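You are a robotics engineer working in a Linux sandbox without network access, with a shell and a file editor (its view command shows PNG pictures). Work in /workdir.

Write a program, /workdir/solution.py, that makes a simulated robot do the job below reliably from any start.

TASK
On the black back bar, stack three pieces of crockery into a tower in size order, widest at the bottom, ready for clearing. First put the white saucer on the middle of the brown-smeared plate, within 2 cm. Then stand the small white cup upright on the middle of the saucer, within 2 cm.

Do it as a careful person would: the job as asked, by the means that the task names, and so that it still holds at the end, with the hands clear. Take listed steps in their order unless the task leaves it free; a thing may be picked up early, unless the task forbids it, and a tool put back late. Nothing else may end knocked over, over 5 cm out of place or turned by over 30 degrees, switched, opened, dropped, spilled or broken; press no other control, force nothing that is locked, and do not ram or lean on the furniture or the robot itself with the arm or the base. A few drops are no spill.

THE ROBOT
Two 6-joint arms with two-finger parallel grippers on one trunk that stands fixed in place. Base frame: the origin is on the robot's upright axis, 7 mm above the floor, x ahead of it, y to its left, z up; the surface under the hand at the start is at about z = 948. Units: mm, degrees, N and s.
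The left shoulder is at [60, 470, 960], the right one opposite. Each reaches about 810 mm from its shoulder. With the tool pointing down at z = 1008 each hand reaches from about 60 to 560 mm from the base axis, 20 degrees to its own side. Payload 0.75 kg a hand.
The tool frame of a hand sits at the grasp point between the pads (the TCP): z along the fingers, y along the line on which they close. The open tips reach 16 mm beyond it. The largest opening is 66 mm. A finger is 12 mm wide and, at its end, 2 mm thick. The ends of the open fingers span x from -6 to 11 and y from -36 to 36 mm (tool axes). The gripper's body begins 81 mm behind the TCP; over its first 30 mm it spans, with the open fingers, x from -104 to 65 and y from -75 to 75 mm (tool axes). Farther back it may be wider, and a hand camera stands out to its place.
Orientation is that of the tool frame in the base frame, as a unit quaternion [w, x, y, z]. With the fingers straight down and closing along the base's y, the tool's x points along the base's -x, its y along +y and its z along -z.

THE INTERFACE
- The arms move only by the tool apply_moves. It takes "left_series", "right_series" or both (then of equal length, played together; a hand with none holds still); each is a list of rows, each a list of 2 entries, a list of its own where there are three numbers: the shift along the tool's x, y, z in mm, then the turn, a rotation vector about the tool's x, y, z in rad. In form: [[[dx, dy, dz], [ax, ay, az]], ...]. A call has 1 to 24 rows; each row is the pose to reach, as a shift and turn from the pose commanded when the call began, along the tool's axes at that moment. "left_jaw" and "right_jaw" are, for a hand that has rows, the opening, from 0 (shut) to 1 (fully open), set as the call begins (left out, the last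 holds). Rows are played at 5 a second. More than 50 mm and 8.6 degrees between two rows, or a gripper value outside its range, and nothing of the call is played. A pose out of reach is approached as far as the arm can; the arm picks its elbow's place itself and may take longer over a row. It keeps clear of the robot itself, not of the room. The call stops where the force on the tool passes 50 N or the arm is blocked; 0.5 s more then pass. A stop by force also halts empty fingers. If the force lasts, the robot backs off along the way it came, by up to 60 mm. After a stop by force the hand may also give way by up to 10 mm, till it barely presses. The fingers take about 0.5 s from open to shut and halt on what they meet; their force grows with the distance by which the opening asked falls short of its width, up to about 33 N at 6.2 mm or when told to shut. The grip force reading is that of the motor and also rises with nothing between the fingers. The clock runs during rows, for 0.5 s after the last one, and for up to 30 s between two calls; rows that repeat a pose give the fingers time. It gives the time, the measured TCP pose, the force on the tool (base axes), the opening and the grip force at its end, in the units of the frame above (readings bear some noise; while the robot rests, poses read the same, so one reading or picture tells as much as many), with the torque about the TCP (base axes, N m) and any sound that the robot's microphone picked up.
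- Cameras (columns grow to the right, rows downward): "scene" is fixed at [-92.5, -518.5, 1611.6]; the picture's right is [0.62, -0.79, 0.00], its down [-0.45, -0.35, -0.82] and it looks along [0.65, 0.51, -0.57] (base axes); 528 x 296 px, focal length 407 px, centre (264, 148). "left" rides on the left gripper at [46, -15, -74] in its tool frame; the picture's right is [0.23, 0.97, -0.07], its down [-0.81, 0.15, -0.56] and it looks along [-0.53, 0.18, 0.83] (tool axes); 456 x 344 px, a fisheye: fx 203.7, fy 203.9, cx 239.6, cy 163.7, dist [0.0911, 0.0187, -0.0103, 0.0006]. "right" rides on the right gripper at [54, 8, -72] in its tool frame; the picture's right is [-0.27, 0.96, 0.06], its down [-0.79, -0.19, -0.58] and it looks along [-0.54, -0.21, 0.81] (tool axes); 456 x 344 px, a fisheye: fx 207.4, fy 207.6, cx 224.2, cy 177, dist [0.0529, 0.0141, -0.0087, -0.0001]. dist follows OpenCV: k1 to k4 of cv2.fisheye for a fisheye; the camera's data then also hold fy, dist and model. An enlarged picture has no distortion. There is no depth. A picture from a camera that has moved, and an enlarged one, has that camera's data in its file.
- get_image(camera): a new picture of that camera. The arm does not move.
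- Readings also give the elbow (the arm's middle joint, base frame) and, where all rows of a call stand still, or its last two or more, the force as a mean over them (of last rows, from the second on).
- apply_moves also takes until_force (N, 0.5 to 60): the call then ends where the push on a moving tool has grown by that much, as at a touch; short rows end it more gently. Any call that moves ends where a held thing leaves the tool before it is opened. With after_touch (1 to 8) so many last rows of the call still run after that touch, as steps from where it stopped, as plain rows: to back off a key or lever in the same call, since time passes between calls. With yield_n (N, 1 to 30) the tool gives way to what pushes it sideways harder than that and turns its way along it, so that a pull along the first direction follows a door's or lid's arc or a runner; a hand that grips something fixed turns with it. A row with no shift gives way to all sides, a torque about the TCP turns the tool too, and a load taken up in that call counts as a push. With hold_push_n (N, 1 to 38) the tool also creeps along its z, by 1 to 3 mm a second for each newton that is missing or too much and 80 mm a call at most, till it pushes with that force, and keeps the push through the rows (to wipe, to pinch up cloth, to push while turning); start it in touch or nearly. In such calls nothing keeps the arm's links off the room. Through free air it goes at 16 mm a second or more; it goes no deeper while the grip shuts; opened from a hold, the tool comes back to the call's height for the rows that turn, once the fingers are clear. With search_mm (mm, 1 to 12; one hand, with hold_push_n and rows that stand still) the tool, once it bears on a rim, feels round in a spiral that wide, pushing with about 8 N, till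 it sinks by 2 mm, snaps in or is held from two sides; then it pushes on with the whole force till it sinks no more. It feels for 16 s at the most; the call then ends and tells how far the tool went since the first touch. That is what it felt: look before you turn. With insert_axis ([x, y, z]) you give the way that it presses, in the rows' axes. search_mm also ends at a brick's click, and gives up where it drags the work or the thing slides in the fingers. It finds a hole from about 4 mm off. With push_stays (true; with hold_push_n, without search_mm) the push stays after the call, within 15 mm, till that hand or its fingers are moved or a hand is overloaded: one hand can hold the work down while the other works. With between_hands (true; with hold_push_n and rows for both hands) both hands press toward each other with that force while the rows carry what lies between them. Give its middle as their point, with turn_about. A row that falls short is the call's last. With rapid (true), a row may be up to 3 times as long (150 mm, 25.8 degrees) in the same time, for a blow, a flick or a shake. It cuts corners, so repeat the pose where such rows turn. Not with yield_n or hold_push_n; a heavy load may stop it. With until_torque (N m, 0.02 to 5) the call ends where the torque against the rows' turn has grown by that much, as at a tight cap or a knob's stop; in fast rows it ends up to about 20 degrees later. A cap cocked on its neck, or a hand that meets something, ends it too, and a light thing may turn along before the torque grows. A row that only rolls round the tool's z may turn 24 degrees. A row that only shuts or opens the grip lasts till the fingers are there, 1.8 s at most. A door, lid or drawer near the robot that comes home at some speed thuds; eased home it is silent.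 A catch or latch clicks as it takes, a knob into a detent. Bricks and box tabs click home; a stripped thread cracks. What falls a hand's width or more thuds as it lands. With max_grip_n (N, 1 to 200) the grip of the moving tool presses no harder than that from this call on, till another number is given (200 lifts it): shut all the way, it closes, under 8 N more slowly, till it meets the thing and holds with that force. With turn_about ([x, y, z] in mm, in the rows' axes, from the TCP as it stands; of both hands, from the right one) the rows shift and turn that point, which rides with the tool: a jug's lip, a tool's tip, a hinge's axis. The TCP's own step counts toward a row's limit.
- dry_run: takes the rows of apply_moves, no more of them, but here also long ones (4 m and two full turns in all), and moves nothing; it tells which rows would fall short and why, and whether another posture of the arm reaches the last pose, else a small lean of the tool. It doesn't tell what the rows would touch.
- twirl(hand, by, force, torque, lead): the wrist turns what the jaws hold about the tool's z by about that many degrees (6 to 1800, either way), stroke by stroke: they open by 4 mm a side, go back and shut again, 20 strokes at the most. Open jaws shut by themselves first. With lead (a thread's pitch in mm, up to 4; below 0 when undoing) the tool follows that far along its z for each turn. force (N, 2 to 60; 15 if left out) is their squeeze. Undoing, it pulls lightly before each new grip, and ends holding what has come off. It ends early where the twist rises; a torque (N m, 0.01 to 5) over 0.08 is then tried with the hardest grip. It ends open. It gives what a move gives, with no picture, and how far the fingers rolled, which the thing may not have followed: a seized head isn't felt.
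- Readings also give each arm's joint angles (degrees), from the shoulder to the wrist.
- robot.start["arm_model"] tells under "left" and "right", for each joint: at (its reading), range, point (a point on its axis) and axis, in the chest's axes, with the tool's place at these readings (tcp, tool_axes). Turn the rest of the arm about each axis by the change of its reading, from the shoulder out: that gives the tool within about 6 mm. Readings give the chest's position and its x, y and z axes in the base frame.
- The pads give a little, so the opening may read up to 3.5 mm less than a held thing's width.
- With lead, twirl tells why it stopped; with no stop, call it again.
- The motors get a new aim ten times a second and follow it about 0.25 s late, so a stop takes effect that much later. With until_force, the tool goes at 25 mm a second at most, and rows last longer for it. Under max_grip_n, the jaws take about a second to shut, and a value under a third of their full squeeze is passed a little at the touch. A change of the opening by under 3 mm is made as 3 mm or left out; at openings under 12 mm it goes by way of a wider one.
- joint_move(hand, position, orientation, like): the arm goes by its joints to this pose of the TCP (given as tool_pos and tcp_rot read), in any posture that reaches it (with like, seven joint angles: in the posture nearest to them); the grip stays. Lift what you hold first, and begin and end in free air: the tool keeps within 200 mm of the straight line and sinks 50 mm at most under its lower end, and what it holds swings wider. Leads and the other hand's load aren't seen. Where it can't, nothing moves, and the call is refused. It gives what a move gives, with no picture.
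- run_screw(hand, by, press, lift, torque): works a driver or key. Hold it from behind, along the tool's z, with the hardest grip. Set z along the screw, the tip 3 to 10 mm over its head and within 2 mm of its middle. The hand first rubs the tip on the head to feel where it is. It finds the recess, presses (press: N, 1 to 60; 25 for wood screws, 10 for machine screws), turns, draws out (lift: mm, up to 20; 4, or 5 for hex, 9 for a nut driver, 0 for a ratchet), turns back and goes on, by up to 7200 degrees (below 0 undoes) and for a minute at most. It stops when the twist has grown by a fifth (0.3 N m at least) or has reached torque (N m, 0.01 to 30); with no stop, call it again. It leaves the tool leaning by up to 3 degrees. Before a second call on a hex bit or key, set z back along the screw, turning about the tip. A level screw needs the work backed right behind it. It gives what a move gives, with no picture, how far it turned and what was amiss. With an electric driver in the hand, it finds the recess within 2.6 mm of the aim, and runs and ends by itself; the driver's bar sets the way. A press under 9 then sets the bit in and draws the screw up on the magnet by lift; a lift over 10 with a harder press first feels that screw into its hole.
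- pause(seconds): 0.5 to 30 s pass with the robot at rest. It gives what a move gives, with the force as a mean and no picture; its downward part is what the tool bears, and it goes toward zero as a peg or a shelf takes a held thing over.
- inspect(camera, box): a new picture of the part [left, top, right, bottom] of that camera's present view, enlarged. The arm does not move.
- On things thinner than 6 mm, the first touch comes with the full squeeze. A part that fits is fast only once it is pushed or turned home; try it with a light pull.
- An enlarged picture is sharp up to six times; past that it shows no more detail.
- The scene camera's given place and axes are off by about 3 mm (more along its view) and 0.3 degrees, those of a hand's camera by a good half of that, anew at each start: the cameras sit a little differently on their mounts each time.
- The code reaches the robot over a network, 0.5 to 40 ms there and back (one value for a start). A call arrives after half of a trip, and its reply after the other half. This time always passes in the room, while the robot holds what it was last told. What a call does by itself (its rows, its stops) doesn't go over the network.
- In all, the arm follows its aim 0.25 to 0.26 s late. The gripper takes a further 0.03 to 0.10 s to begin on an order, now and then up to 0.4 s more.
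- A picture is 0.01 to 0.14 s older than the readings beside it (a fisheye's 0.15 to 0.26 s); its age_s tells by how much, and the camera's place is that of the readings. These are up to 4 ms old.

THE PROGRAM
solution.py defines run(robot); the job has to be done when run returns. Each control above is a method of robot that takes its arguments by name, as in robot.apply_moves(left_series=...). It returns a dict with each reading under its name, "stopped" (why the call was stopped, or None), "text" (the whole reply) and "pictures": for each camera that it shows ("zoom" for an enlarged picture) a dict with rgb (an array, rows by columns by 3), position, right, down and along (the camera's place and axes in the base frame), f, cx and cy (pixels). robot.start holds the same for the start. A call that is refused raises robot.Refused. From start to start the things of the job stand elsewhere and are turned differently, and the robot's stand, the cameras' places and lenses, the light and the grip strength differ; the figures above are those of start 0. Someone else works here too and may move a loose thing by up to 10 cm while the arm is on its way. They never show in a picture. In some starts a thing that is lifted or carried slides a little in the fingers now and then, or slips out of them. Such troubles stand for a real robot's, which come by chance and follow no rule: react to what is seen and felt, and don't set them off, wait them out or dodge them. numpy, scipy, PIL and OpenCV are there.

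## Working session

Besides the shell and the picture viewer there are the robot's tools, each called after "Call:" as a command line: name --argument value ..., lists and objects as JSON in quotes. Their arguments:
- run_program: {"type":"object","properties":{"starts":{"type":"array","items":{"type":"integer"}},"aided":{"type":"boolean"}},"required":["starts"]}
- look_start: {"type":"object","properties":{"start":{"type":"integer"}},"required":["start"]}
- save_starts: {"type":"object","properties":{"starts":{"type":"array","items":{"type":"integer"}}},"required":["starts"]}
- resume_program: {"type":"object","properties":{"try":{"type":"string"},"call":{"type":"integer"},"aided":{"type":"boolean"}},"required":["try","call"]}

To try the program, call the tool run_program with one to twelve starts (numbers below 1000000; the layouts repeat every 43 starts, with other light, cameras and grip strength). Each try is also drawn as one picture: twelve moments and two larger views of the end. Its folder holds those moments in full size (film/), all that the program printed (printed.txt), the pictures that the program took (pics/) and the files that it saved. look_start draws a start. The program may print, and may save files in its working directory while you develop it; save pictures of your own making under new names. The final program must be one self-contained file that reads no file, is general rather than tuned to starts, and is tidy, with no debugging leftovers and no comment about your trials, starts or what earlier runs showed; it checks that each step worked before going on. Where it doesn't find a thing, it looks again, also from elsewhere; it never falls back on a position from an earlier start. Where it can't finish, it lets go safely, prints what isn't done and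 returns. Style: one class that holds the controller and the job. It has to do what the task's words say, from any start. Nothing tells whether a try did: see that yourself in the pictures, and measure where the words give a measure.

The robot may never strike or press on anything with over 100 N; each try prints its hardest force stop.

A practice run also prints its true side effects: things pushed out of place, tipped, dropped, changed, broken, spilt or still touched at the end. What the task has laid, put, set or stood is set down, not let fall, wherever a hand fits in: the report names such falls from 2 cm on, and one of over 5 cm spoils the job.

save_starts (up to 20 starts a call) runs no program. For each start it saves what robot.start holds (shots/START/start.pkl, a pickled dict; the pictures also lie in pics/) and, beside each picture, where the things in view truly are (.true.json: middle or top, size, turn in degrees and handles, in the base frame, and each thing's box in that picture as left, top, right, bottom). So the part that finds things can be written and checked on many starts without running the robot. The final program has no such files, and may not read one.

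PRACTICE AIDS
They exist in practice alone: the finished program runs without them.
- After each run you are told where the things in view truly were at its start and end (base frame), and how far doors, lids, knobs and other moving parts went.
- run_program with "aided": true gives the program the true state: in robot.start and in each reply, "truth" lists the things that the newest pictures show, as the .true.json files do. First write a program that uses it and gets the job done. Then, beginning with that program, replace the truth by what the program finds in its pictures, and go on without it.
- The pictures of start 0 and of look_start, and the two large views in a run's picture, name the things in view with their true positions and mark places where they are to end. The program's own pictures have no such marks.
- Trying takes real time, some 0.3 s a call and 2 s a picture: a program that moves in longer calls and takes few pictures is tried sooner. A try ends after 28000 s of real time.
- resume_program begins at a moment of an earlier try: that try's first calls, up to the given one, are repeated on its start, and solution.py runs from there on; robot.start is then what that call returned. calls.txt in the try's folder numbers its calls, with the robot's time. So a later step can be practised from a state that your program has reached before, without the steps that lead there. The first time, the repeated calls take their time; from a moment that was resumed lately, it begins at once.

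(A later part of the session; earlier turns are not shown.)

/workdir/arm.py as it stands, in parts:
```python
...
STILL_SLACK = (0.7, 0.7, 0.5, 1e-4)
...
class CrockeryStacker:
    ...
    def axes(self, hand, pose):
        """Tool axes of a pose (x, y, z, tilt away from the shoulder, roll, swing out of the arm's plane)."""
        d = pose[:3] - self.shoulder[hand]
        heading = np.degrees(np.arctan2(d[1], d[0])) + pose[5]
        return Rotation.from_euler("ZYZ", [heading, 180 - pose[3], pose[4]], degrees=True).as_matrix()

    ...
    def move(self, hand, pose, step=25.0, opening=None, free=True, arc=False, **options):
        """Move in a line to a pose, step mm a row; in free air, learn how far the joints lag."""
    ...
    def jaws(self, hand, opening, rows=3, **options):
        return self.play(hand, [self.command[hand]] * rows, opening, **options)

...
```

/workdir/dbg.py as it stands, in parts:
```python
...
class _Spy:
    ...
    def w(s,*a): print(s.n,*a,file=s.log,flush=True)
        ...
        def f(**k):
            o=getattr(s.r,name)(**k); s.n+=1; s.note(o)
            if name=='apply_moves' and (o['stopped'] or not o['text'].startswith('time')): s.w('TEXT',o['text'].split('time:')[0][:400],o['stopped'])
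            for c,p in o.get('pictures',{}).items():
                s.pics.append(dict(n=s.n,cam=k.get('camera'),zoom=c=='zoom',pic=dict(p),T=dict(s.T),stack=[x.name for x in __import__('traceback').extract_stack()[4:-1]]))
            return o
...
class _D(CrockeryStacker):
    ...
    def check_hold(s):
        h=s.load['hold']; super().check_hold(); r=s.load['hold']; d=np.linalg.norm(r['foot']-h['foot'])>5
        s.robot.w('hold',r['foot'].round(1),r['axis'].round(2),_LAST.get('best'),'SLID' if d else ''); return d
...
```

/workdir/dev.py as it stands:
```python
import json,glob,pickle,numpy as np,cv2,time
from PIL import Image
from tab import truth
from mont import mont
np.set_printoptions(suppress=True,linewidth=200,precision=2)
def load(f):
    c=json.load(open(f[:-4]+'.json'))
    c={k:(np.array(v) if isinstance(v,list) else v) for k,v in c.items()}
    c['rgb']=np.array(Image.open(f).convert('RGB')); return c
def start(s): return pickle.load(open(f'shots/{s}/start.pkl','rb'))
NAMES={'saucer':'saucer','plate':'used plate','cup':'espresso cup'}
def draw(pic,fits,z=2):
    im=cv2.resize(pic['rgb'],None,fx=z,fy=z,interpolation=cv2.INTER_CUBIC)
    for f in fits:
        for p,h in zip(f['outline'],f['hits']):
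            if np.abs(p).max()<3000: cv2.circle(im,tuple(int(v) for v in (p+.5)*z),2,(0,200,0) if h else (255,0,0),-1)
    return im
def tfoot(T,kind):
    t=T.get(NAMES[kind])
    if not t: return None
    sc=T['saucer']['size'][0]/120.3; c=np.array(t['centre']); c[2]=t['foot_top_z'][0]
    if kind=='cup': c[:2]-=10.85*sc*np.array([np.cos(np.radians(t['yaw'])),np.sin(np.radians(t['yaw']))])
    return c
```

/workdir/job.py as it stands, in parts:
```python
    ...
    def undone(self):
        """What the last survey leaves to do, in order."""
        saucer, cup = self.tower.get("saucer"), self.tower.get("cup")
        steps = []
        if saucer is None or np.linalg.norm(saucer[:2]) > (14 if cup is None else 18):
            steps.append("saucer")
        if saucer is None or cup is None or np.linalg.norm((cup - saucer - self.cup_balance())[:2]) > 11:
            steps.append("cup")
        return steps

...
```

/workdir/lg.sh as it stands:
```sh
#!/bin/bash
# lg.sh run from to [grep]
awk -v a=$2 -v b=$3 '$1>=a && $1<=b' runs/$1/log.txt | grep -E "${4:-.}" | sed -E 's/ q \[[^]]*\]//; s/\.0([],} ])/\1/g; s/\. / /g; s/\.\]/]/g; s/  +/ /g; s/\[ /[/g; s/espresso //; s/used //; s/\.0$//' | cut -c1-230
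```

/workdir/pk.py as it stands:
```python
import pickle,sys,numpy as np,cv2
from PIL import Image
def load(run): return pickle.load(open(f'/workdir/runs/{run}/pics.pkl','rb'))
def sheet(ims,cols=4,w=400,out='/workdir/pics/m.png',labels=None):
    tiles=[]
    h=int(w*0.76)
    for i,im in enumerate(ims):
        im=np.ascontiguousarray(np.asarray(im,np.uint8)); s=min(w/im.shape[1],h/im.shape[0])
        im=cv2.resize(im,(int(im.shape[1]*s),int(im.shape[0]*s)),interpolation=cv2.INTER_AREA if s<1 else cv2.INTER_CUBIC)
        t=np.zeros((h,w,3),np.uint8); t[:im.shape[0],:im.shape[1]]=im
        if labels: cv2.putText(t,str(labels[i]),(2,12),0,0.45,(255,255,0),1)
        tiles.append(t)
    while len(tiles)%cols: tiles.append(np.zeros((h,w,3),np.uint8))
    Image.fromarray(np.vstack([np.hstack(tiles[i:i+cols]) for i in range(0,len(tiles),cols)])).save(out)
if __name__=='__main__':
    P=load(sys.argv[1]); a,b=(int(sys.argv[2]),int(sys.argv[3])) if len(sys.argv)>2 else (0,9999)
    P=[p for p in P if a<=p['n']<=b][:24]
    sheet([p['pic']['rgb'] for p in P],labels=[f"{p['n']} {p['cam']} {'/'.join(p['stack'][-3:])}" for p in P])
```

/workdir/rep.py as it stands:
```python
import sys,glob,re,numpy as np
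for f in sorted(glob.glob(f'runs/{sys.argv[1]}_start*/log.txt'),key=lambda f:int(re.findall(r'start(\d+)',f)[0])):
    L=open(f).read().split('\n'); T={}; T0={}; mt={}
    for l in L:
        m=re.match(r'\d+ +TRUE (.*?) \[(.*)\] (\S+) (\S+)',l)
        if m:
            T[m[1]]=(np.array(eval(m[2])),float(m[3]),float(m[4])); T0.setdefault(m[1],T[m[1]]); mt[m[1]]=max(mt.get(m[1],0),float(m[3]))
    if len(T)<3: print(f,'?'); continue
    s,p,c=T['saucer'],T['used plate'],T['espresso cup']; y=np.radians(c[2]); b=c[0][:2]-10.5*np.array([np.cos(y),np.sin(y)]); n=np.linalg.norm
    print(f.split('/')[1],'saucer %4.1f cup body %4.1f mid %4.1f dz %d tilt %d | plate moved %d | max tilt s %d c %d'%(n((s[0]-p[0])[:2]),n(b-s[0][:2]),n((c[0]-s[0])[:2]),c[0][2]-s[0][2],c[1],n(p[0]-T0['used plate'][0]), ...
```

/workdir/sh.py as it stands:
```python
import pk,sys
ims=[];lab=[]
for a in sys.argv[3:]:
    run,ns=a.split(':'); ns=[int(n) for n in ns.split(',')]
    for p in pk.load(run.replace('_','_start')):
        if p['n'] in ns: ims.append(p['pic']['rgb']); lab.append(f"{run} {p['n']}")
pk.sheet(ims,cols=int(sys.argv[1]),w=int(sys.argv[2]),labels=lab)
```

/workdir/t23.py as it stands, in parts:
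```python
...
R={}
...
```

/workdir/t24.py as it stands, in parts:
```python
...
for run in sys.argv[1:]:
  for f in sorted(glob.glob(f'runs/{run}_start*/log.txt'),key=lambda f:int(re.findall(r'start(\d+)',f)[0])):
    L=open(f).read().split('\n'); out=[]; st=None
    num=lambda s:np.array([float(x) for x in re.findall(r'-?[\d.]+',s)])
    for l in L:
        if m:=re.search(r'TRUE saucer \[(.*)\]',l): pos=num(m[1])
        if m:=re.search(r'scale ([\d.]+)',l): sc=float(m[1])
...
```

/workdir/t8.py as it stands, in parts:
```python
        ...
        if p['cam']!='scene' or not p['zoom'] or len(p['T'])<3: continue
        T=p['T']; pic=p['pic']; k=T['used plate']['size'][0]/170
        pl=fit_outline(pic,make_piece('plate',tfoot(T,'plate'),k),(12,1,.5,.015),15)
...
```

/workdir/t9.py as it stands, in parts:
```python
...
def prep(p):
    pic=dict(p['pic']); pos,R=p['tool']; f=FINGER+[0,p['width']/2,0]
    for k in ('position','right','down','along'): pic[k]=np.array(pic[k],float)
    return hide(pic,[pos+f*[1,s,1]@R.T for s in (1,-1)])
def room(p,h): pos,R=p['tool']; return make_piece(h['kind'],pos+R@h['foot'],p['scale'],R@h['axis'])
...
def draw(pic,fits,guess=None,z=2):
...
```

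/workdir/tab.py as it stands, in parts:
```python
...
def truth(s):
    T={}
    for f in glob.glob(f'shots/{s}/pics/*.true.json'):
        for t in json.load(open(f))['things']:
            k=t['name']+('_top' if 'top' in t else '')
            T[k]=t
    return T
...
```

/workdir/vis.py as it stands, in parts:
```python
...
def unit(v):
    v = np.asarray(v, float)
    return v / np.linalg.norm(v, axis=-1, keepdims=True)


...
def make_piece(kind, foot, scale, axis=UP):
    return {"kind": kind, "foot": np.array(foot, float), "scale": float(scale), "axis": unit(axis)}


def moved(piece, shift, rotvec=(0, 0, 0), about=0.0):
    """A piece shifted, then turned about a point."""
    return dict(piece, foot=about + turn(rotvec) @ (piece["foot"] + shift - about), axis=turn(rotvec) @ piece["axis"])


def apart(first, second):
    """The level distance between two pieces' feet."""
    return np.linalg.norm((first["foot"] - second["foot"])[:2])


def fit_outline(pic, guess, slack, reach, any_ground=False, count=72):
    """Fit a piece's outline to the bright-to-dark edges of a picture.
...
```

```bash
cd /workdir && python3 rep.py 014 | cut -c1-200; ./lg.sh 014_start29 40 135 'TRUE saucer|PRINT|track|SURVEY|PLAN|touch|jaws|SLID' | cut -c1-150 | paste -sd'|' | sed 's/TRUE saucer//g'; ./lg.sh 014_start43 88 112 'TRUE esp|PRINT|track|SURVEY|PLAN|touch|jaws|hold'| paste -sd'|'
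```

```text
014_start21 saucer  3.2 cup body  3.4 mid  9.2 dz 29 tilt 0 | plate moved 1 | max tilt s 20 c 3 [1. 3.] [-1. -3.] []
014_start22 saucer  9.5 cup body  2.5 mid 13.0 dz 28 tilt 0 | plate moved 0 | max tilt s 19 c 4 [ 9. -3.] [2. 1.] []
014_start23 saucer  3.6 cup body  2.2 mid  8.5 dz 25 tilt 0 | plate moved 0 | max tilt s 18 c 2 [ 3. -2.] [-1. -2.] []
014_start25 saucer  4.1 cup body  2.4 mid  8.1 dz 25 tilt 0 | plate moved 1 | max tilt s 19 c 4 [ 4. -1.] [-2. -0.] ['95 the cup has been moved.']
014_start27 saucer  4.0 cup body  6.1 mid  4.5 dz 28 tilt 0 | plate moved 1 | max tilt s 18 c 30 [ 0. -4.] [-5. -4.] []
014_start28 saucer  5.8 cup body  3.5 mid  7.0 dz 28 tilt 0 | plate moved 0 | max tilt s 18 c 3 [ 3. -5.] [-3.  0.] []
014_start29 saucer  8.1 cup body  5.7 mid 11.7 dz 27 tilt 0 | plate moved 0 | max tilt s 18 c 3 [7. 4.] [-3.  5.] []
014_start30 saucer  7.1 cup body  1.6 mid  9.1 dz 25 tilt 0 | plate moved 0 | max tilt s 19 c 17 [ 5. -5.] [-1.  1.] ['83 the cup is not where it was.']
014_start32 saucer  6.7 cup body  2.2 mid 10.3 dz 26 tilt 0 | plate moved 0 | max tilt s 18 c 3 [ 3. -6.] [-1.  2.] ['84 the cup has been moved.']
014_start43 saucer  8.5 cup body  2.2 mid 10.6 dz 28 tilt 0 | plate moved 0 | max tilt s 19 c 2 [6. 6.] [-1. -2.] ['91 the cup is not in the fingers.']
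014_start44 saucer  2.8 cup body  2.5 mid  9.5 dz 28 tilt 0 | plate moved 1 | max tilt s 19 c 19 [2. 2.] [-1.  2.] []
014_start57 saucer 13.0 cup body  1.0 mid 10.0 dz 29 tilt 0 | plate moved 1 | max tilt s 18 c 3 [-13.  -1.] [-0. -1.] []
42 SURVEY level 913.5 scale 0.981 handle None {'plate': [416, -216, 913], 'saucer': [489, 109, 913], 'cup': [560, -291, 926]} {}|42 PLAN saucer {'hand': 'right', 'tilt': 65, 'swing': 0, 'effort': 1.5872010565726526}|45 track saucer [493.6 105 912.6] skew [-2.1 -0 -5.1] sup 1|47 track saucer [495 103.4 912.7] skew [-2.2 0 -5.1] sup 1|49 track close saucer [496.8 102.1 912.3] [0 0]|56 touch 0.7|61  [490, 119, 928] 5 102|61 jaws 0 6.6|62  [490, 118, 935] 18 102|63  [484, 119, 948] 12 102|65  [470, 73, 949] 12 101|67  [464, 31, 950] 12 99|69  [455, -6, 951] 12 98|71  [446, -43, 966] 11 96|73  [434, -78, 961] 12 94|75  [424, -109, 962] 12 93|77  [413, -140, 962] 12 91|79  [403, -167, 964] 12 89|81 track plate [426.6 -224.2 912.3] skew [-2.2 0 -5.1] sup 0.1|82  [409, -188, 963] 12 86|84  [415, -209, 962] 12 84|86  [412, -209, 953] 15 85|88  [413, -208, 950] 14 85|89  [413, -208, 948] 14 84|90  [412, -209, 944] 15 85|91  [413, -208, 943] 15 84|92  [413, -208, 941] 14 84|92 touch 7.6|93  [412, -209, 936] 8 85|93 jaws 22 22|94  [421, -203, 932] 0 82|100 touch 12
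90 TRUE cup [736, -360, 976] 0 -48|90 jaws 0 0|91 PRINT Looking again: the cup is not in the fingers.|98 SURVEY level 943.5 scale 1.007 handle None {'plate': [473, -229, 943], 'cup': [732, -346, 943], 'saucer': [478, -223, 951]} {'saucer': [5, 5, 7]}|98 PLAN cup {'hand': 'right', 'tilt': 50, 'swing': 0, 'effort': 14}|100 track cup [721 -355.5 946.8] skew [-0 0.5 1.2] sup 0.93|102 track cup [721.6 -353.7 944.7] skew [-0 0.8 1.1] sup 0.93|104 track close cup [718.6 -352.3 946.8] [0 0]|108 TRUE cup [735, -358, 976] 1 -49|108 jaws 0 57.8|109 TRUE cup [736, -362, 1000] 1 -49|110 TRUE cup [736, -360, 1005] 1 -49|111 hold [25.5 1.4 28.2] [-0.77 -0.02 -0.64] 0.93 |112 TRUE cup [693, -343, 1004] 1 -46
```

View /workdir/runs/014_start29/film.png

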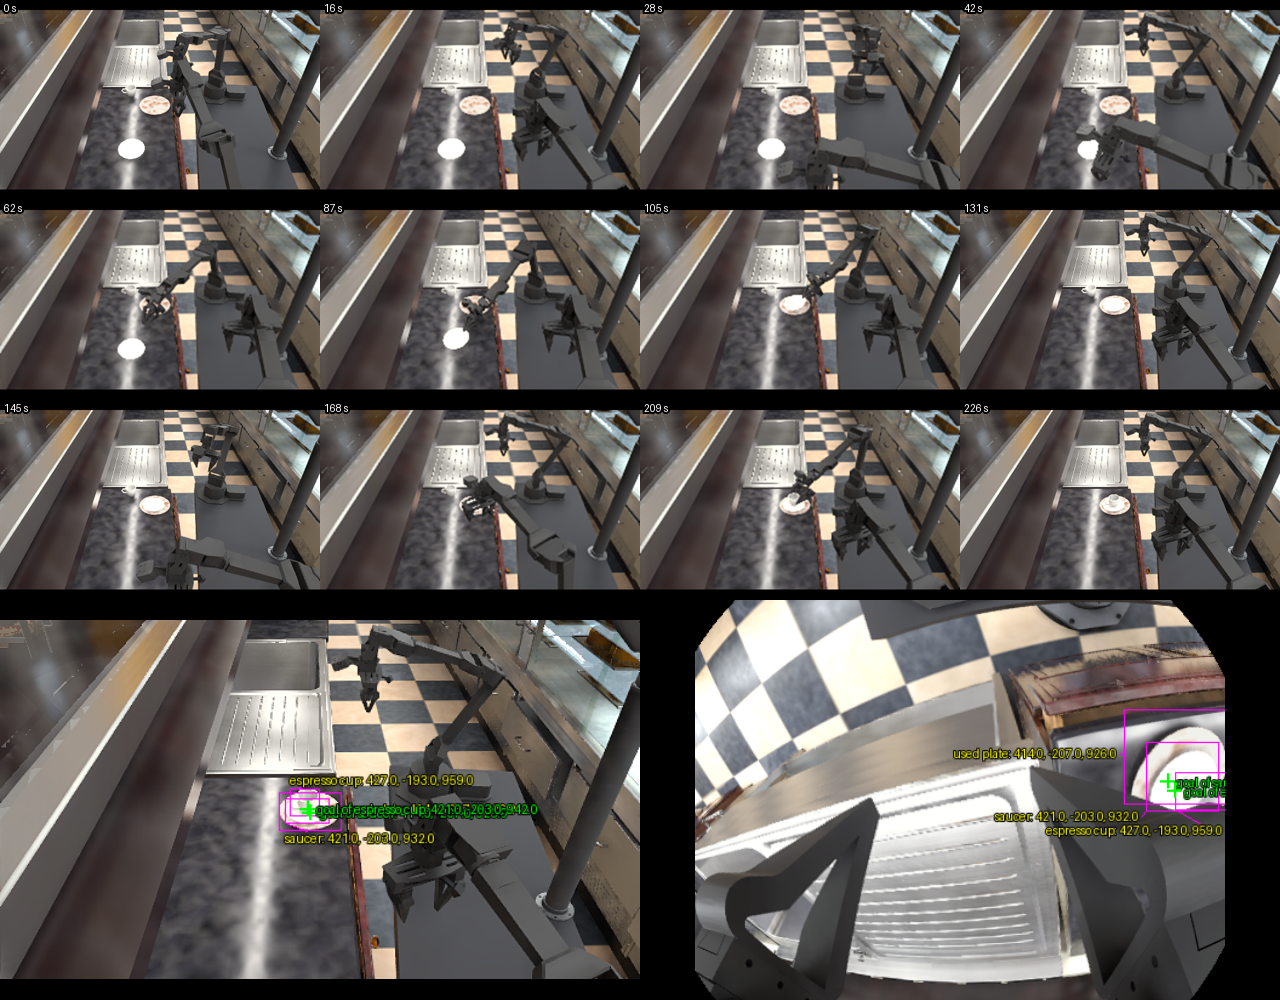

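```bash
cd /workdir && ./lg.sh 014_start43 76 91; ./lg.sh 014_start57 46 72 'TRUE saucer|PRINT|track|SURVEY|PLAN|touch|jaws|hold| mv'; python3 sh.py 4 400 014_43:82,84,86,95,96,97,100,104
```

```text
78 SURVEY level 943.5 scale 1.007 handle 5 {'plate': [473, -229, 943], 'cup': [688, -364, 943], 'saucer': [478, -223, 951]} {'saucer': [5, 5, 7]}
78 PLAN cup {'hand': 'right', 'tilt': 50, 'swing': 0, 'effort': 2}
79 mv r [601 -379 1094 36 0 0] e [-0.4 -1.7 -5.6] F [-20 -4 -8] w 65.9
80 mv r [601 -379 1094 36 0 0] e [0.7 1 0.2] F [0 -2 -9] w 65.9
81 track cup [676.9 -373.2 947.5] skew [0 0.5 1.4] sup 0.97
82 mv r [615 -383 1045 43 -0 0] e [-1.2 -0.1 6.1] F [18 3 5] w 65.9
83 mv r [615 -383 1045 43 -0 0] e [0.4 0.3 -0.4] F [4 1 8] w 65.9
84 track cup [678 -371.8 944.9] skew [-0 1.1 1.1] sup 1
85 mv r [624 -380 996 47 0 0] e [-0.1 -2.1 -0.5] F [6 -1 8] w 65.9
86 closely sup 0.54
86 track close cup [675.5 -370.5 946.8] [0 0]
87 mv r [637 -377 983 50 -0 0] e [0.4 0.8 0.2] F [4 1 7] w 65.9
88 mv r [665 -372 979 50 -0 0] e [-0.7 1.2 -0.4] F [-21 -2 -3] w 65.9
89 mv r [675 -371 987 50 -0 0] e [0 1.6 -0.8] F [-21 -5 -2] w 65.9
90 TRUE cup [736, -360, 976] 0 -48
90 jaws 0 0
91 mv r [675 -370 1014 50 -0 0] e [-0.6 1.5 -1.2] F [-2 -1 -10] w 0
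91 PRINT Looking again: the cup is not in the fingers.
46 hold [4.3 -1.4 70.7] [0.07 -0.96 -0.25] 0.88 
47 TRUE saucer [580, 279, 1021] 13 31
47 mv l [517 288 1042 65 -90 0] e [1.5 3.2 0.6] F [-12 5 -3] w 3
48 hold [4.3 -1.8 70.7] [0.07 -0.96 -0.26] 0.88 
49 TRUE saucer [585, 235, 1018] 13 28
49 mv l [525 250 1042 65 -90 0] e [0.3 0.9 -1.7] F [-13 5 -3] w 3
50 hold [4.4 -1.6 70.7] [0.07 -0.96 -0.25] 0.88 
51 track plate [566.4 235.8 976.3] skew [-1.1 0 -6 ] sup 0.45
52 TRUE saucer [580, 221, 1020] 12 26
52 mv l [518 237 1041 65 -90 0] e [1.4 0.4 -0.1] F [2 -1 -6] w 3
53 hold [4.4 -1.4 70.6] [0.07 -0.96 -0.25] 0.88 
54 track plate [565.5 235.4 977.1] skew [-1 0 -5.7] sup 0.51
55 TRUE saucer [569, 253, 1020] 13 29
55 mv l [508 266 1042 65 -90 0] e [0.2 1.5 -0.4] F [15 -7 -2] w 3
56 hold [4.4 -1.6 70.6] [0.07 -0.97 -0.25] 0.88 
57 TRUE saucer [567, 252, 1012] 15 29
57 mv l [508 266 1038 62 -90 0] e [1 2.6 -1.2] F [-12 6 -3] w 3
58 hold [4.4 -1.4 70.6] [0.07 -0.97 -0.25] 0.81 
59 TRUE saucer [566, 251, 1005] 15 29
59 mv l [508 266 1032 62 -90 0] e [-1.3 1.1 -1.3] F [1 -1 7] w 3
60 TRUE saucer [566, 251, 1003] 15 29
60 mv l [508 266 1030 62 -90 0] e [-0.6 0.4 -1.1] F [0 -1 7] w 3
61 TRUE saucer [566, 251, 1001] 15 28
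61 mv l [508 266 1028 62 -90 0] e [-1.3 -0 -0.8] F [0 -0 6] w 3
62 TRUE saucer [566, 250, 999] 15 28
62 mv l [508 266 1026 62 -90 0] e [-1.2 -0.5 -1.8] F [1 -1 7] w 3
63 mv l [508 266 1024 62 -90 0] e [-1 -1 -0.3] F [0 -0 6] w 3
63 touch 5.9
64 TRUE saucer [565, 251, 995] 9 29
64 jaws 22 22
65 TRUE saucer [565, 248, 996] 11 33
65 mv l [514 264 1022 36 -90 0] e [0.4 -1.3 0.4] F [-14 6 -4] w 22
66 TRUE saucer [567, 247, 989] 0 32
66 mv l [524 259 1023 28 -90 0] e [1.4 -0.1 -0 ] F [-14 8 -5] w 44.1
67 TRUE saucer [567, 248, 993] 7 32
67 mv l [524 259 1019 28 -90 0] e [0.2 0 0.1] F [3 -0 8] w 44.1
68 TRUE saucer [567, 248, 995] 10 32
68 mv l [524 259 1017 28 -90 0] e [0.8 -0.1 0.8] F [2 0 8] w 44.1
69 TRUE saucer [568, 247, 996] 11 32
69 mv l [524 259 1015 28 -90 0] e [1.4 -0.2 2.6] F [5 -1 10] w 43.7
69 touch 14.7
70 TRUE saucer [566, 248, 989] 0 32
70 mv l [524 259 1020 28 -90 0] e [0.9 -0.4 1.6] F [1 0 -7] w 44.1
71 TRUE saucer [560, 250, 989] 0 32
71 mv l [507 267 1028 28 -90 0] e [0.2 -0.3 -2.1] F [17 -6 1] w 44.1
72 mv l [496 272 1050 28 -90 0] e [2 -1.1 -0.9] F [3 -1 -9] w 44.1
```

View /workdir/pics/m.png

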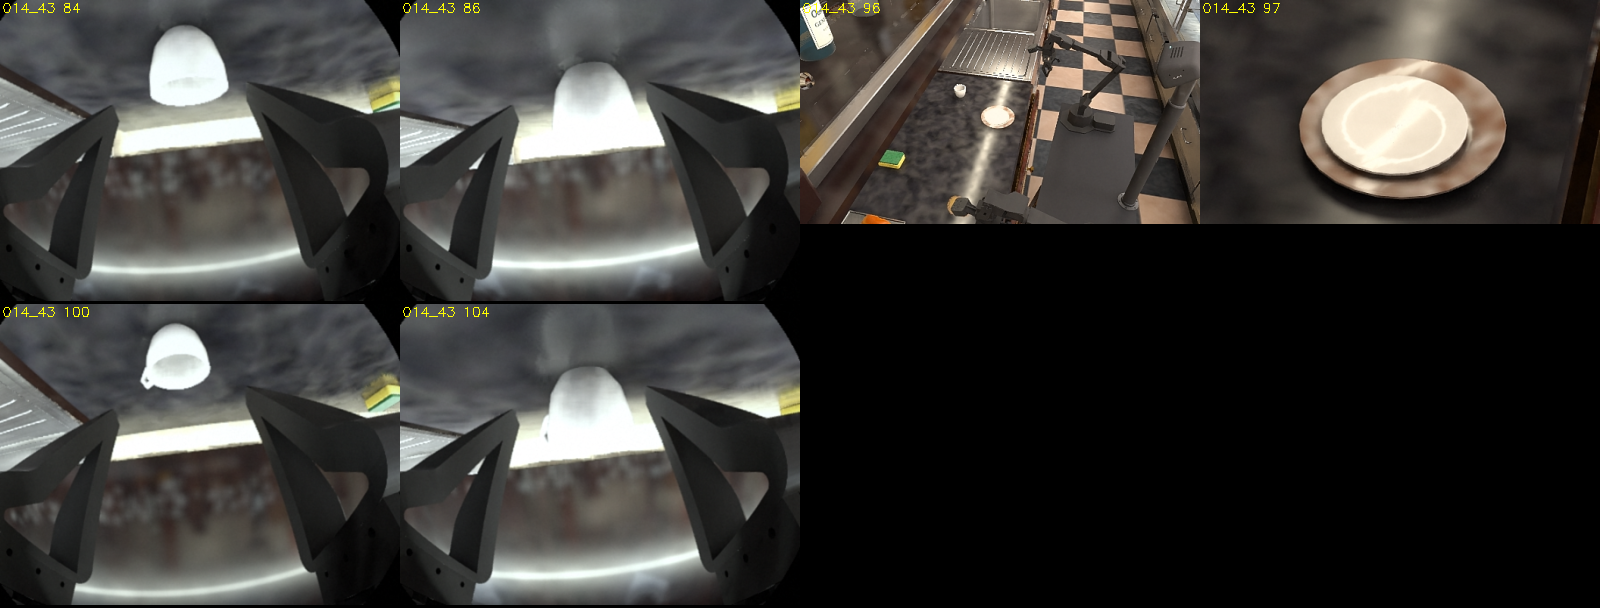

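```bash
cd /workdir && cat > t26.py <<'E'
from t9 import *
import glob,re
num=lambda s:np.array([float(x) for x in re.findall(r'-?[\d.]+',s)])
ims=[];lab=[]
for d in sorted(sum([glob.glob(f'runs/{r}_start*') for r in sys.argv[1:]],[])):
    L=open(d+'/log.txt').read().split('\n'); P=pk.load(d[5:]); byn={p['n']:p for p in P}
    st=None; cnt=0; off=None
    for l in L:
        if 'track close saucer' in l:
            n=int(l.split()[0]); off=num(l.split('saucer')[1])[:2]-byn[n]['T']['saucer']['centre'][:2]; st=1
        if ' hold ' in l and off is not None:
            n=int(l.split()[0]); p=byn[n]; h=num(l.split('hold')[1]); pos,R=p['tool']; ah=unit(R[:2,2]); sd=unit(R[:2,0])
            if abs(h[4])<.8: continue
            est=(pos+R@(h[:3]+6*h[3:6]))[:2]; true=np.array(p['T']['saucer']['centre'][:2]); pl=np.array(p['T']['used plate']['centre'][:2])
            if st==1:
                e=est-(true+off); st=2; first=(h[2],e@ah,e@sd); pf=p; hf=h
        if st==2 and 'jaws 22' in l and np.linalg.norm(true-pl)<40: st=3; hov=true-pl; last=h[2]; AH,SD=ah,sd
        if st==3 and 'SURVEY' in l:
            T=byn[int(l.split()[0])]['T']; f=np.array(T['saucer']['centre'][:2])-T['used plate']['centre'][:2]; st=None
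            print(d[5:].replace('start',''),pf['cam'][0],'sc %.3f true %.3f'%(pf['scale'],T['saucer']['size'][0]/120),'hold %.1f err %.1f %.1f'%first,'last %.1f'%last,'| hover %.1f %.1f'%(hov@AH,hov@SD),'| final %.1f %.1f'%(f@AH,f@SD))
            if abs(first[1])>4:
                pic=prep(pf); g=room(pf,make_piece('saucer',hf[:3],1,hf[3:6])); ims.append(draw(pic,[fit_outline(pic,g,STILL_SLACK,1,True)],room(pf,pf['hold']))); lab.append(d[5:])
pk.sheet(ims[:8],4,380,labels=lab)
E
python3 t26.py 012 013 014
```

```text
012_11 l sc 0.936 true 0.942 hold 62.4 err -0.8 -0.0 last 65.6 | hover 2.4 1.9 | final 5.8 0.8
012_12 l sc 0.896 true 0.908 hold 57.4 err 0.0 1.1 last 60.0 | hover -1.8 1.4 | final -5.5 -4.8
012_16 l sc 0.988 true 1.000 hold 62.1 err 0.5 2.2 last 62.0 | hover -2.0 1.0 | final -1.9 2.4
012_17 r sc 0.945 true 0.942 hold 60.8 err 0.9 -6.7 last 64.7 | hover 1.5 -1.7 | final 9.6 -2.8
012_18 l sc 1.043 true 1.042 hold 65.1 err -4.1 4.2 last 71.0 | hover 0.0 9.2 | final 3.7 7.4
012_19 l sc 0.891 true 0.900 hold 57.1 err -5.9 -0.6 last 58.4 | hover 10.6 2.1 | final 10.8 -0.2
012_20 l sc 0.916 true 0.933 hold 59.8 err -0.7 0.4 last 61.8 | hover -2.1 0.8 | final -7.1 0.4
012_26 r sc 1.013 true 1.025 hold 66.4 err 1.8 -4.2 last 67.8 | hover 0.0 0.0 | final 1.7 -1.0
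012_5 l sc 1.029 true 1.033 hold 69.8 err 2.9 -0.2 last 67.0 | hover -1.9 0.6 | final -0.3 -0.9
012_6 l sc 0.885 true 0.900 hold 57.1 err -4.4 -3.1 last 61.5 | hover 0.0 0.0 | final -9.8 -3.1
012_7 r sc 0.984 true 0.992 hold 64.6 err 2.4 6.5 last 64.2 | hover -0.3 2.8 | final -5.5 4.3
013_10 l sc 0.982 true 0.992 hold 63.8 err -4.4 -2.4 last 63.9 | hover 2.8 1.0 | final 1.0 -2.8
013_44 l sc 0.987 true 1.008 hold 65.0 err 1.6 5.3 last 65.0 | hover -0.1 5.0 | final 1.1 3.4
013_45 l sc 0.920 true 0.925 hold 58.6 err -3.2 1.7 last 58.7 | hover 3.6 2.1 | final 5.7 1.4
013_46 l sc 0.897 true 0.908 hold 59.0 err -1.3 -3.7 last 58.4 | hover 2.1 -0.7 | final -9.2 -4.9
013_47 l sc 0.924 true 0.933 hold 60.3 err -4.5 -6.1 last 61.0 | hover 2.1 -0.8 | final 2.7 -1.6
013_51 l sc 0.888 true 0.892 hold 57.1 err -5.1 -2.2 last 56.6 | hover 4.9 0.8 | final -7.8 -0.9
013_52 l sc 0.941 true 0.942 hold 61.4 err 0.5 1.9 last 61.4 | hover 2.5 1.7 | final 1.6 1.1
013_56 r sc 0.911 true 0.908 hold 58.4 err -1.9 0.8 last 58.6 | hover 1.1 2.0 | final 3.0 0.9
013_58 l sc 1.018 true 1.017 hold 64.5 err 1.1 0.2 last 64.5 | hover 0.9 -0.4 | final 5.8 0.5
013_67 l sc 0.907 true 0.925 hold 59.2 err 3.2 -2.5 last 57.6 | hover 5.3 -1.1 | final 3.9 -1.4
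014_21 r sc 1.022 true 1.033 hold 63.9 err 0.6 9.3 last 64.0 | hover 1.1 0.9 | final 1.3 2.9
014_22 l sc 1.013 true 1.008 hold 65.4 err 1.1 -5.8 last 65.0 | hover 5.1 -1.6 | final 8.9 -3.3
014_23 l sc 0.917 true 0.917 hold 59.0 err -3.9 0.4 last 59.1 | hover 3.3 -2.5 | final 3.4 -1.1
014_25 l sc 0.911 true 0.925 hold 57.7 err -4.3 0.9 last 57.7 | hover 0.6 -0.8 | final 3.2 -2.6
014_27 l sc 1.002 true 1.008 hold 62.0 err -4.3 3.1 last 62.2 | hover 5.3 0.8 | final 3.5 2.0
014_28 l sc 1.014 true 1.025 hold 62.5 err -4.2 -4.0 last 62.5 | hover 6.5 3.3 | final 5.7 1.2
014_29 r sc 0.982 true 0.992 hold 63.2 err 3.6 -4.2 last 63.2 | hover -2.8 -0.5 | final 8.0 -0.6
014_30 l sc 0.894 true 0.900 hold 57.6 err -1.4 1.7 last 57.7 | hover 2.8 -0.6 | final 8.6 -0.4
014_32 l sc 0.925 true 0.933 hold 57.6 err 2.9 -3.4 last 57.7 | hover -2.0 2.3 | final 6.5 1.7
014_43 r sc 1.007 true 1.025 hold 62.7 err 2.0 2.2 last 62.7 | hover -1.7 1.0 | final 6.8 1.8
014_44 r sc 0.987 true 1.008 hold 62.1 err 1.4 2.6 last 61.9 | hover 3.6 -0.4 | final 2.8 0.3
014_57 l sc 1.030 true 1.042 hold 70.8 err 6.0 9.0 last 70.6 | hover -6.3 0.6 | final -11.5 6.2
```

View /workdir/pics/m.png

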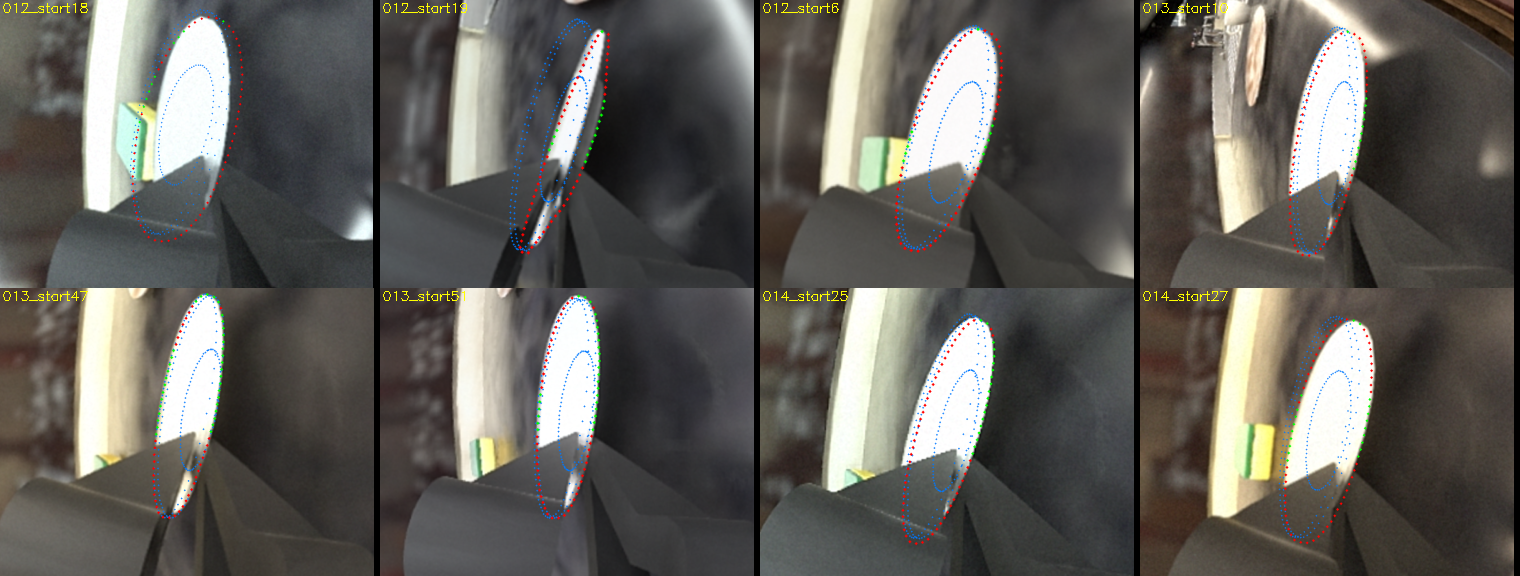

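```bash
cd /workdir && sed -i 's/(14 if cup is None else 18)/(16 if cup is None else 18.5)/' job.py && cat > hook.py <<'E'
class _H(_D):
    done=False
    def hover(s,place,*a,**k):
        super().hover(place,*a,**k)
        key=tuple(int(v) for v in next(t for t in s.robot.start['truth'] if t['name']=='saucer')['centre'][:2])
        kind,d=_PLAN[key]; L=s.load; h=L['hand']; pl=s.where['plate']
        if s.done or L['hold']['kind']!=kind or apart(place,pl)>d+40: return
        s.done=True
        tgt=moved(place,unit((pl['foot']-place['foot'])*[1,1,0])*(apart(place,pl)-d))
        super().hover(tgt); s.robot.w('PRINT DROP',kind,d)
        p=s.target[h].copy()
        if kind=='saucer':
            p[:3]-=25*s.axes(h,p)[:,2]; s.move(h,p,25,opening=40)
        else:
            s.jaws(h,66,1); p[2]+=30; s.move(h,p,25)
        s.jaws(h,0,6); s.check_hold()
_HOOK=_H
E
cat > mkhook.py <<'E'
from dev import *
import sys
P={}
for a in sys.argv[1:]:
    s,k,d=a.split(':'); P[tuple(int(v) for v in truth(int(s)%43)['saucer']['centre'][:2])]=({'s':'saucer','c':'cup'}[k],float(d))
open('solution.py','w').write(''.join(open(f).read() for f in ('vis.py','arm.py','job.py','dbg.py','hook.py'))+f'_PLAN={P}\n')
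E
python3 mkhook.py 33:s:24 34:s:40 35:s:58 36:s:78 37:s:100 38:s:122 39:c:22 2:c:38 8:c:52 13:c:68 17:c:84 19:c:98; python3 -c "import solution"; tail -1 solution.py
```

```text
_PLAN={(409, 133): ('saucer', 24.0), (474, -2): ('saucer', 40.0), (440, 263): ('saucer', 58.0), (400, 455): ('saucer', 78.0), (478, 246): ('saucer', 100.0), (547, 169): ('saucer', 122.0), (577, 158): ('cup', 22.0), (559, 239): ('cup', 38.0), (469, 191): ('cup', 52.0), (292, 129): ('cup', 68.0), (432, -81): ('cup', 84.0), (440, 110): ('cup', 98.0)}
```

Call:
run_program --starts '[33,34,35,36,37,38,39,2,8,13,17,19]' --aided true

```text
start 33: the program ran to its end; ended at 125 s after 107 calls; force stops 0; side effects: none; picture: runs/015_start33/film.png
truly, at the start (base frame, mm): saucer middle [409.0, 133.0, 870.0], turned 93.0 degrees; used plate top [356.0, -218.0, 871.0], turned 0.0 degrees; espresso cup middle [488.0, -362.0, 889.0], turned -1.0 degrees; used plate middle [356.0, -218.0, 871.0], turned 180.0 degrees; chicken pie middle [490.0, 689.0, 888.0], turned -3.0 degrees; pie plate middle [490.0, 689.0, 871.0], turned -3.0 degrees; sausage roll middle [752.0, 580.0, 884.0], turned -3.0 degrees; savoury tray middle [752.0, 580.0, 870.0], turned -3.0 degrees; sausage roll middle [801.0, 467.0, 884.0], turned 30.0 degrees
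truly, at the end (base frame, mm): saucer middle [362.0, -213.0, 877.0], turned 72.0 degrees; used plate top [356.0, -218.0, 871.0], turned 0.0 degrees; espresso cup middle [371.0, -200.0, 902.0], turned 44.0 degrees; used plate middle [356.0, -218.0, 871.0], turned 180.0 degrees
truly, parts that move: roll drawer slides from 0 (shut) to 336 (open) mm: 0 at the start, 0 to 0 on the way, 0 at the end
Looking again: the saucer is not in the fingers.

start 34: the program ran to its end; ended at 200 s after 165 calls; force stops 0; side effects: none; picture: runs/015_start34/film.png
truly, at the start (base frame, mm): saucer middle [474.0, -2.0, 851.0], turned 100.0 degrees; used plate top [399.0, -172.0, 852.0], turned 111.0 degrees; espresso cup middle [628.0, -198.0, 870.0], turned 13.0 degrees; chicken pie middle [432.0, 792.0, 869.0], turned 1.0 degrees; pie plate middle [432.0, 792.0, 852.0], turned 1.0 degrees; used plate middle [399.0, -172.0, 852.0], turned -69.0 degrees; sausage roll middle [702.0, 613.0, 865.0], turned 1.0 degrees; sausage roll middle [700.0, 704.0, 865.0], turned 1.0 degrees; savoury tray middle [700.0, 704.0, 851.0], turned 1.0 degrees; sausage roll middle [698.0, 794.0, 865.0], turned 1.0 degrees
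truly, at the end (base frame, mm): saucer middle [407.0, -180.0, 858.0], turned 79.0 degrees; used plate top [400.0, -175.0, 852.0], turned 110.0 degrees; espresso cup middle [416.0, -177.0, 883.0], turned 26.0 degrees; used plate middle [400.0, -175.0, 852.0], turned -70.0 degrees
truly, parts that move: roll drawer slides from 0 (shut) to 334 (open) mm: 0 at the start, 0 to 0 on the way, 0 at the end
Looking again: the saucer is not in the fingers.

start 35: the program ran to its end; ended at 138 s after 119 calls; force stops 0; side effects: saucer was let fall 2 cm into its place; picture: runs/015_start35/film.png
truly, at the start (base frame, mm): saucer middle [440.0, 263.0, 865.0], turned -35.0 degrees; used plate top [386.0, 80.0, 866.0], turned -107.0 degrees; espresso cup middle [553.0, -258.0, 884.0], turned -22.0 degrees; used plate middle [386.0, 80.0, 866.0], turned 73.0 degrees; roll drawer middle [475.0, 104.0, 731.0], slid to 0.0 (shut 0.0, open 334.0)
truly, at the end (base frame, mm): saucer middle [379.0, 79.0, 871.0], turned -76.0 degrees; used plate top [386.0, 80.0, 866.0], turned -107.0 degrees; espresso cup middle [389.0, 81.0, 897.0], turned 21.0 degrees
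truly, parts that move: roll drawer slides from 0 (shut) to 334 (open) mm: 0 at the start, 0 to 0 on the way, 0 at the end
Looking again: the saucer is not in the fingers.
Looking again: the cup is not where it was.

start 36: the program ran to its end; ended at 200 s after 169 calls; force stops 0; side effects: none; picture: runs/015_start36/film.png
truly, at the start (base frame, mm): saucer middle [400.0, 455.0, 859.0], turned -7.0 degrees; used plate top [400.0, 156.0, 859.0], turned 83.0 degrees; espresso cup middle [554.0, 8.0, 877.0], turned 16.0 degrees; used plate middle [400.0, 156.0, 859.0], turned -97.0 degrees; sponge middle [631.0, 468.0, 868.0]
truly, at the end (base frame, mm): saucer middle [404.0, 149.0, 865.0], turned -30.0 degrees; used plate top [398.0, 157.0, 859.0], turned 83.0 degrees; espresso cup middle [412.0, 154.0, 890.0], turned 26.0 degrees; used plate middle [398.0, 157.0, 859.0], turned -97.0 degrees; sponge middle [631.0, 468.0, 868.0]
truly, parts that move: roll drawer slides from 0 (shut) to 331 (open) mm: 0 at the start, 0 to 0 on the way, 0 at the end
Looking again: the saucer is not in the fingers.
Looking again: the cup has been moved.

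start 37: the program ran to its end; ended at 185 s after 161 calls; force stops 0; side effects: none; picture: runs/015_start37/film.png
truly, at the start (base frame, mm): saucer middle [478.0, 246.0, 837.0], turned -99.0 degrees; used plate top [413.0, 3.0, 837.0], turned -129.0 degrees; espresso cup middle [654.0, -73.0, 855.0], turned -3.0 degrees; used plate middle [413.0, 3.0, 837.0], turned 51.0 degrees; sponge middle [731.0, 326.0, 846.0]
truly, at the end (base frame, mm): saucer middle [415.0, -5.0, 843.0], turned -120.0 degrees; used plate top [411.0, 1.0, 837.0], turned -128.0 degrees; espresso cup middle [416.0, 3.0, 868.0], turned 17.0 degrees; chicken pie middle [376.0, 783.0, 854.0], turned -10.0 degrees; pie plate middle [376.0, 783.0, 837.0], turned -10.0 degrees
Looking again: the saucer is not in the fingers.

start 38: the program ran to its end; ended at 321 s after 263 calls; force stops 4, the hardest at 55 N; side effects: none; picture: runs/015_start38/film.png
truly, at the start (base frame, mm): saucer middle [547.0, 169.0, 920.0], turned -88.0 degrees; used plate top [381.0, -15.0, 921.0], turned -99.0 degrees; espresso cup middle [670.0, -75.0, 940.0], turned 1.0 degrees; used plate middle [381.0, -15.0, 921.0], turned 81.0 degrees; chicken pie middle [387.0, 1003.0, 939.0], turned 5.0 degrees; pie plate middle [387.0, 1003.0, 921.0], turned 5.0 degrees; sausage roll middle [689.0, 832.0, 935.0], turned 5.0 degrees; sausage roll middle [682.0, 924.0, 935.0], turned 5.0 degrees
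truly, at the end (base frame, mm): saucer middle [381.0, -12.0, 927.0], turned -112.0 degrees; used plate top [381.0, -15.0, 921.0], turned -100.0 degrees; espresso cup middle [390.0, -10.0, 954.0], turned 35.0 degrees; roll drawer middle [455.0, 309.0, 775.0], slid to 0.0 (shut 0.0, open 361.0); used plate middle [381.0, -15.0, 921.0], turned 80.0 degrees
truly, parts that move: roll drawer slides from 0 (shut) to 361 (open) mm: 0 at the start, 0 to 0 on the way, 0 at the end
Looking again: the saucer is not in the fingers.
Looking again: the left hand was stopped.
Looking again: the left hand was stopped.
Looking again: the left hand was stopped.
Looking again: the left hand was stopped.
Looking again: the cup has been moved.

start 39: the program ran to its end; ended at 203 s after 172 calls; force stops 0; side effects: none; picture: runs/015_start39/film.png
truly, at the start (base frame, mm): saucer middle [577.0, 158.0, 867.0], turned 4.0 degrees; used plate top [590.0, -72.0, 868.0], turned 32.0 degrees; espresso cup middle [624.0, -309.0, 886.0], turned -15.0 degrees; chicken pie middle [526.0, 589.0, 885.0], turned -44.0 degrees; pie plate middle [526.0, 589.0, 868.0], turned -44.0 degrees; microwave start button middle [605.0, 908.0, 908.0], slid to -0.0 (shut 0.0, open 2.0); used plate middle [590.0, -72.0, 868.0], turned -148.0 degrees; roll drawer middle [480.0, -58.0, 732.0], slid to 0.0 (shut 0.0, open 336.0); card drawer middle [583.0, 891.0, 732.0], slid to 0.0 (shut 0.0, open 336.0)
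truly, at the end (base frame, mm): saucer middle [590.0, -74.0, 874.0], turned -8.0 degrees; used plate top [590.0, -72.0, 868.0], turned 32.0 degrees; espresso cup middle [595.0, -90.0, 899.0], turned -66.0 degrees
truly, parts that move: microwave start button slides from 0 (shut) to 2 (open) mm: -0 at the start, -0 to -0 on the way, -0 at the end; roll drawer slides from 0 (shut) to 336 (open) mm: 0 at the start, 0 to 0 on the way, 0 at the end; card drawer slides from 0 (shut) to 336 (open) mm: 0 at the start, 0 to 0 on the way, 0 at the end
Looking again: the cup has been moved.
Looking again: the cup is not in the fingers.

start 2: the program ran to its end; ended at 184 s after 150 calls; force stops 0; side effects: none; picture: runs/015_start2/film.png
truly, at the start (base frame, mm): saucer middle [559.0, 239.0, 869.0], turned 153.0 degrees; used plate top [550.0, -22.0, 870.0], turned 26.0 degrees; espresso cup middle [626.0, -205.0, 888.0], turned 4.0 degrees; used plate middle [550.0, -22.0, 870.0], turned -154.0 degrees; sponge middle [694.0, 282.0, 879.0]
truly, at the end (base frame, mm): saucer middle [548.0, -22.0, 876.0], turned 136.0 degrees; used plate top [550.0, -22.0, 870.0], turned 26.0 degrees; espresso cup middle [554.0, -14.0, 901.0], turned 38.0 degrees
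Looking again: the cup is not in the fingers.

start 8: the program ran to its end; ended at 135 s after 111 calls; force stops 0; side effects: espresso cup was let fall 3 cm into its place; picture: runs/015_start8/film.png
truly, at the start (base frame, mm): saucer middle [469.0, 191.0, 836.0], turned 105.0 degrees; used plate top [607.0, -60.0, 836.0], turned 68.0 degrees; espresso cup middle [507.0, -215.0, 854.0], turned -15.0 degrees; used plate middle [607.0, -60.0, 836.0], turned -112.0 degrees; roll drawer middle [375.0, 46.0, 705.0], slid to 47.4 (shut 0.0, open 325.0)
truly, at the end (base frame, mm): saucer middle [611.0, -66.0, 842.0], turned 93.0 degrees; used plate top [607.0, -60.0, 836.0], turned 68.0 degrees; espresso cup middle [605.0, -74.0, 867.0], turned -79.0 degrees; chicken pie middle [442.0, 678.0, 853.0], turned -28.0 degrees; pie plate middle [442.0, 678.0, 836.0], turned -28.0 degrees
truly, parts that move: roll drawer slides from 0 (shut) to 325 (open) mm: 47.4 at the start, 47.4 to 47.4 on the way, 47.4 at the end
Looking again: the cup has been moved.
Looking again: the cup is not in the fingers.

start 13: the program ran to its end; ended at 322 s after 251 calls; force stops 0; side effects: cup tipped; espresso cup was let fall 4 cm into its place; picture: runs/015_start13/film.png
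truly, at the start (base frame, mm): saucer middle [292.0, 129.0, 853.0], turned -130.0 degrees; used plate top [324.0, -109.0, 854.0], turned -8.0 degrees; espresso cup middle [497.0, -187.0, 872.0], turned 17.0 degrees; used plate middle [324.0, -109.0, 854.0], turned 172.0 degrees; roll drawer middle [375.0, 55.0, 720.0], slid to 0.0 (shut 0.0, open 331.0); sponge middle [649.0, 143.0, 862.0]
truly, at the end (base frame, mm): saucer middle [316.0, -101.0, 859.0], turned -147.0 degrees; used plate top [323.0, -110.0, 854.0], turned -8.0 degrees; espresso cup middle [377.0, -151.0, 877.0], turned -1.0 degrees; chicken pie middle [378.0, 690.0, 870.0], turned -5.0 degrees; pie plate middle [378.0, 690.0, 854.0], turned -5.0 degrees; used plate middle [323.0, -110.0, 854.0], turned 172.0 degrees
truly, parts that move: roll drawer slides from 0 (shut) to 331 (open) mm: 0 at the start, 0 to 0 on the way, 0 at the end
Looking again: the cup is not in the fingers.
Looking again: cannot see the cup.
Looking again: cannot see the cup.
Not done: the cup is not seen on the middle of the saucer.

start 17: the program ran to its end; ended at 282 s after 233 calls; force stops 0; side effects: none; picture: runs/015_start17/film.png
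truly, at the start (base frame, mm): saucer middle [432.0, -81.0, 889.0], turned -31.0 degrees; used plate top [490.0, -265.0, 889.0], turned 89.0 degrees; espresso cup middle [615.0, -417.0, 908.0], turned 6.0 degrees; chicken pie middle [508.0, 540.0, 907.0], turned -16.0 degrees; pie plate middle [508.0, 540.0, 890.0], turned -16.0 degrees; used plate middle [490.0, -265.0, 890.0], turned -91.0 degrees
truly, at the end (base frame, mm): saucer middle [524.0, -271.0, 895.0], turned -58.0 degrees; used plate top [514.0, -269.0, 889.0], turned 77.0 degrees; espresso cup middle [534.0, -267.0, 921.0], turned 22.0 degrees; used plate middle [514.0, -269.0, 890.0], turned -103.0 degrees
truly, parts that move: roll drawer slides from 0 (shut) to 343 (open) mm: 0 at the start, 0 to 0 on the way, 0 at the end
Looking again: the cup is not in the fingers.
Looking again: the cup is not where it was.
Looking again: the cup is not where it was.
Looking again: the cup is not where it was.

start 19: the program ran to its end; ended at 300 s after 213 calls; force stops 0; side effects: cup tipped; picture: runs/015_start19/film.png
truly, at the start (base frame, mm): saucer middle [440.0, 110.0, 840.0], turned -56.0 degrees; used plate top [421.0, -76.0, 841.0], turned -77.0 degrees; espresso cup middle [573.0, -191.0, 858.0], turned -10.0 degrees; used plate middle [421.0, -76.0, 841.0], turned 103.0 degrees; roll drawer middle [429.0, 121.0, 709.0], slid to 0.0 (shut 0.0, open 328.0)
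truly, at the end (base frame, mm): saucer middle [418.0, -68.0, 846.0], turned -70.0 degrees; used plate top [420.0, -74.0, 841.0], turned -77.0 degrees; espresso cup middle [458.0, -199.0, 854.0], turned -49.0 degrees
truly, parts that move: roll drawer slides from 0 (shut) to 328 (open) mm: 0 at the start, 0 to 0 on the way, 0 at the end
Looking again: the cup has been moved.
Looking again: the cup is not in the fingers.
Looking again: cannot see the cup.
Looking again: cannot see the cup.
Not done: the cup is not seen on the middle of the saucer.
```

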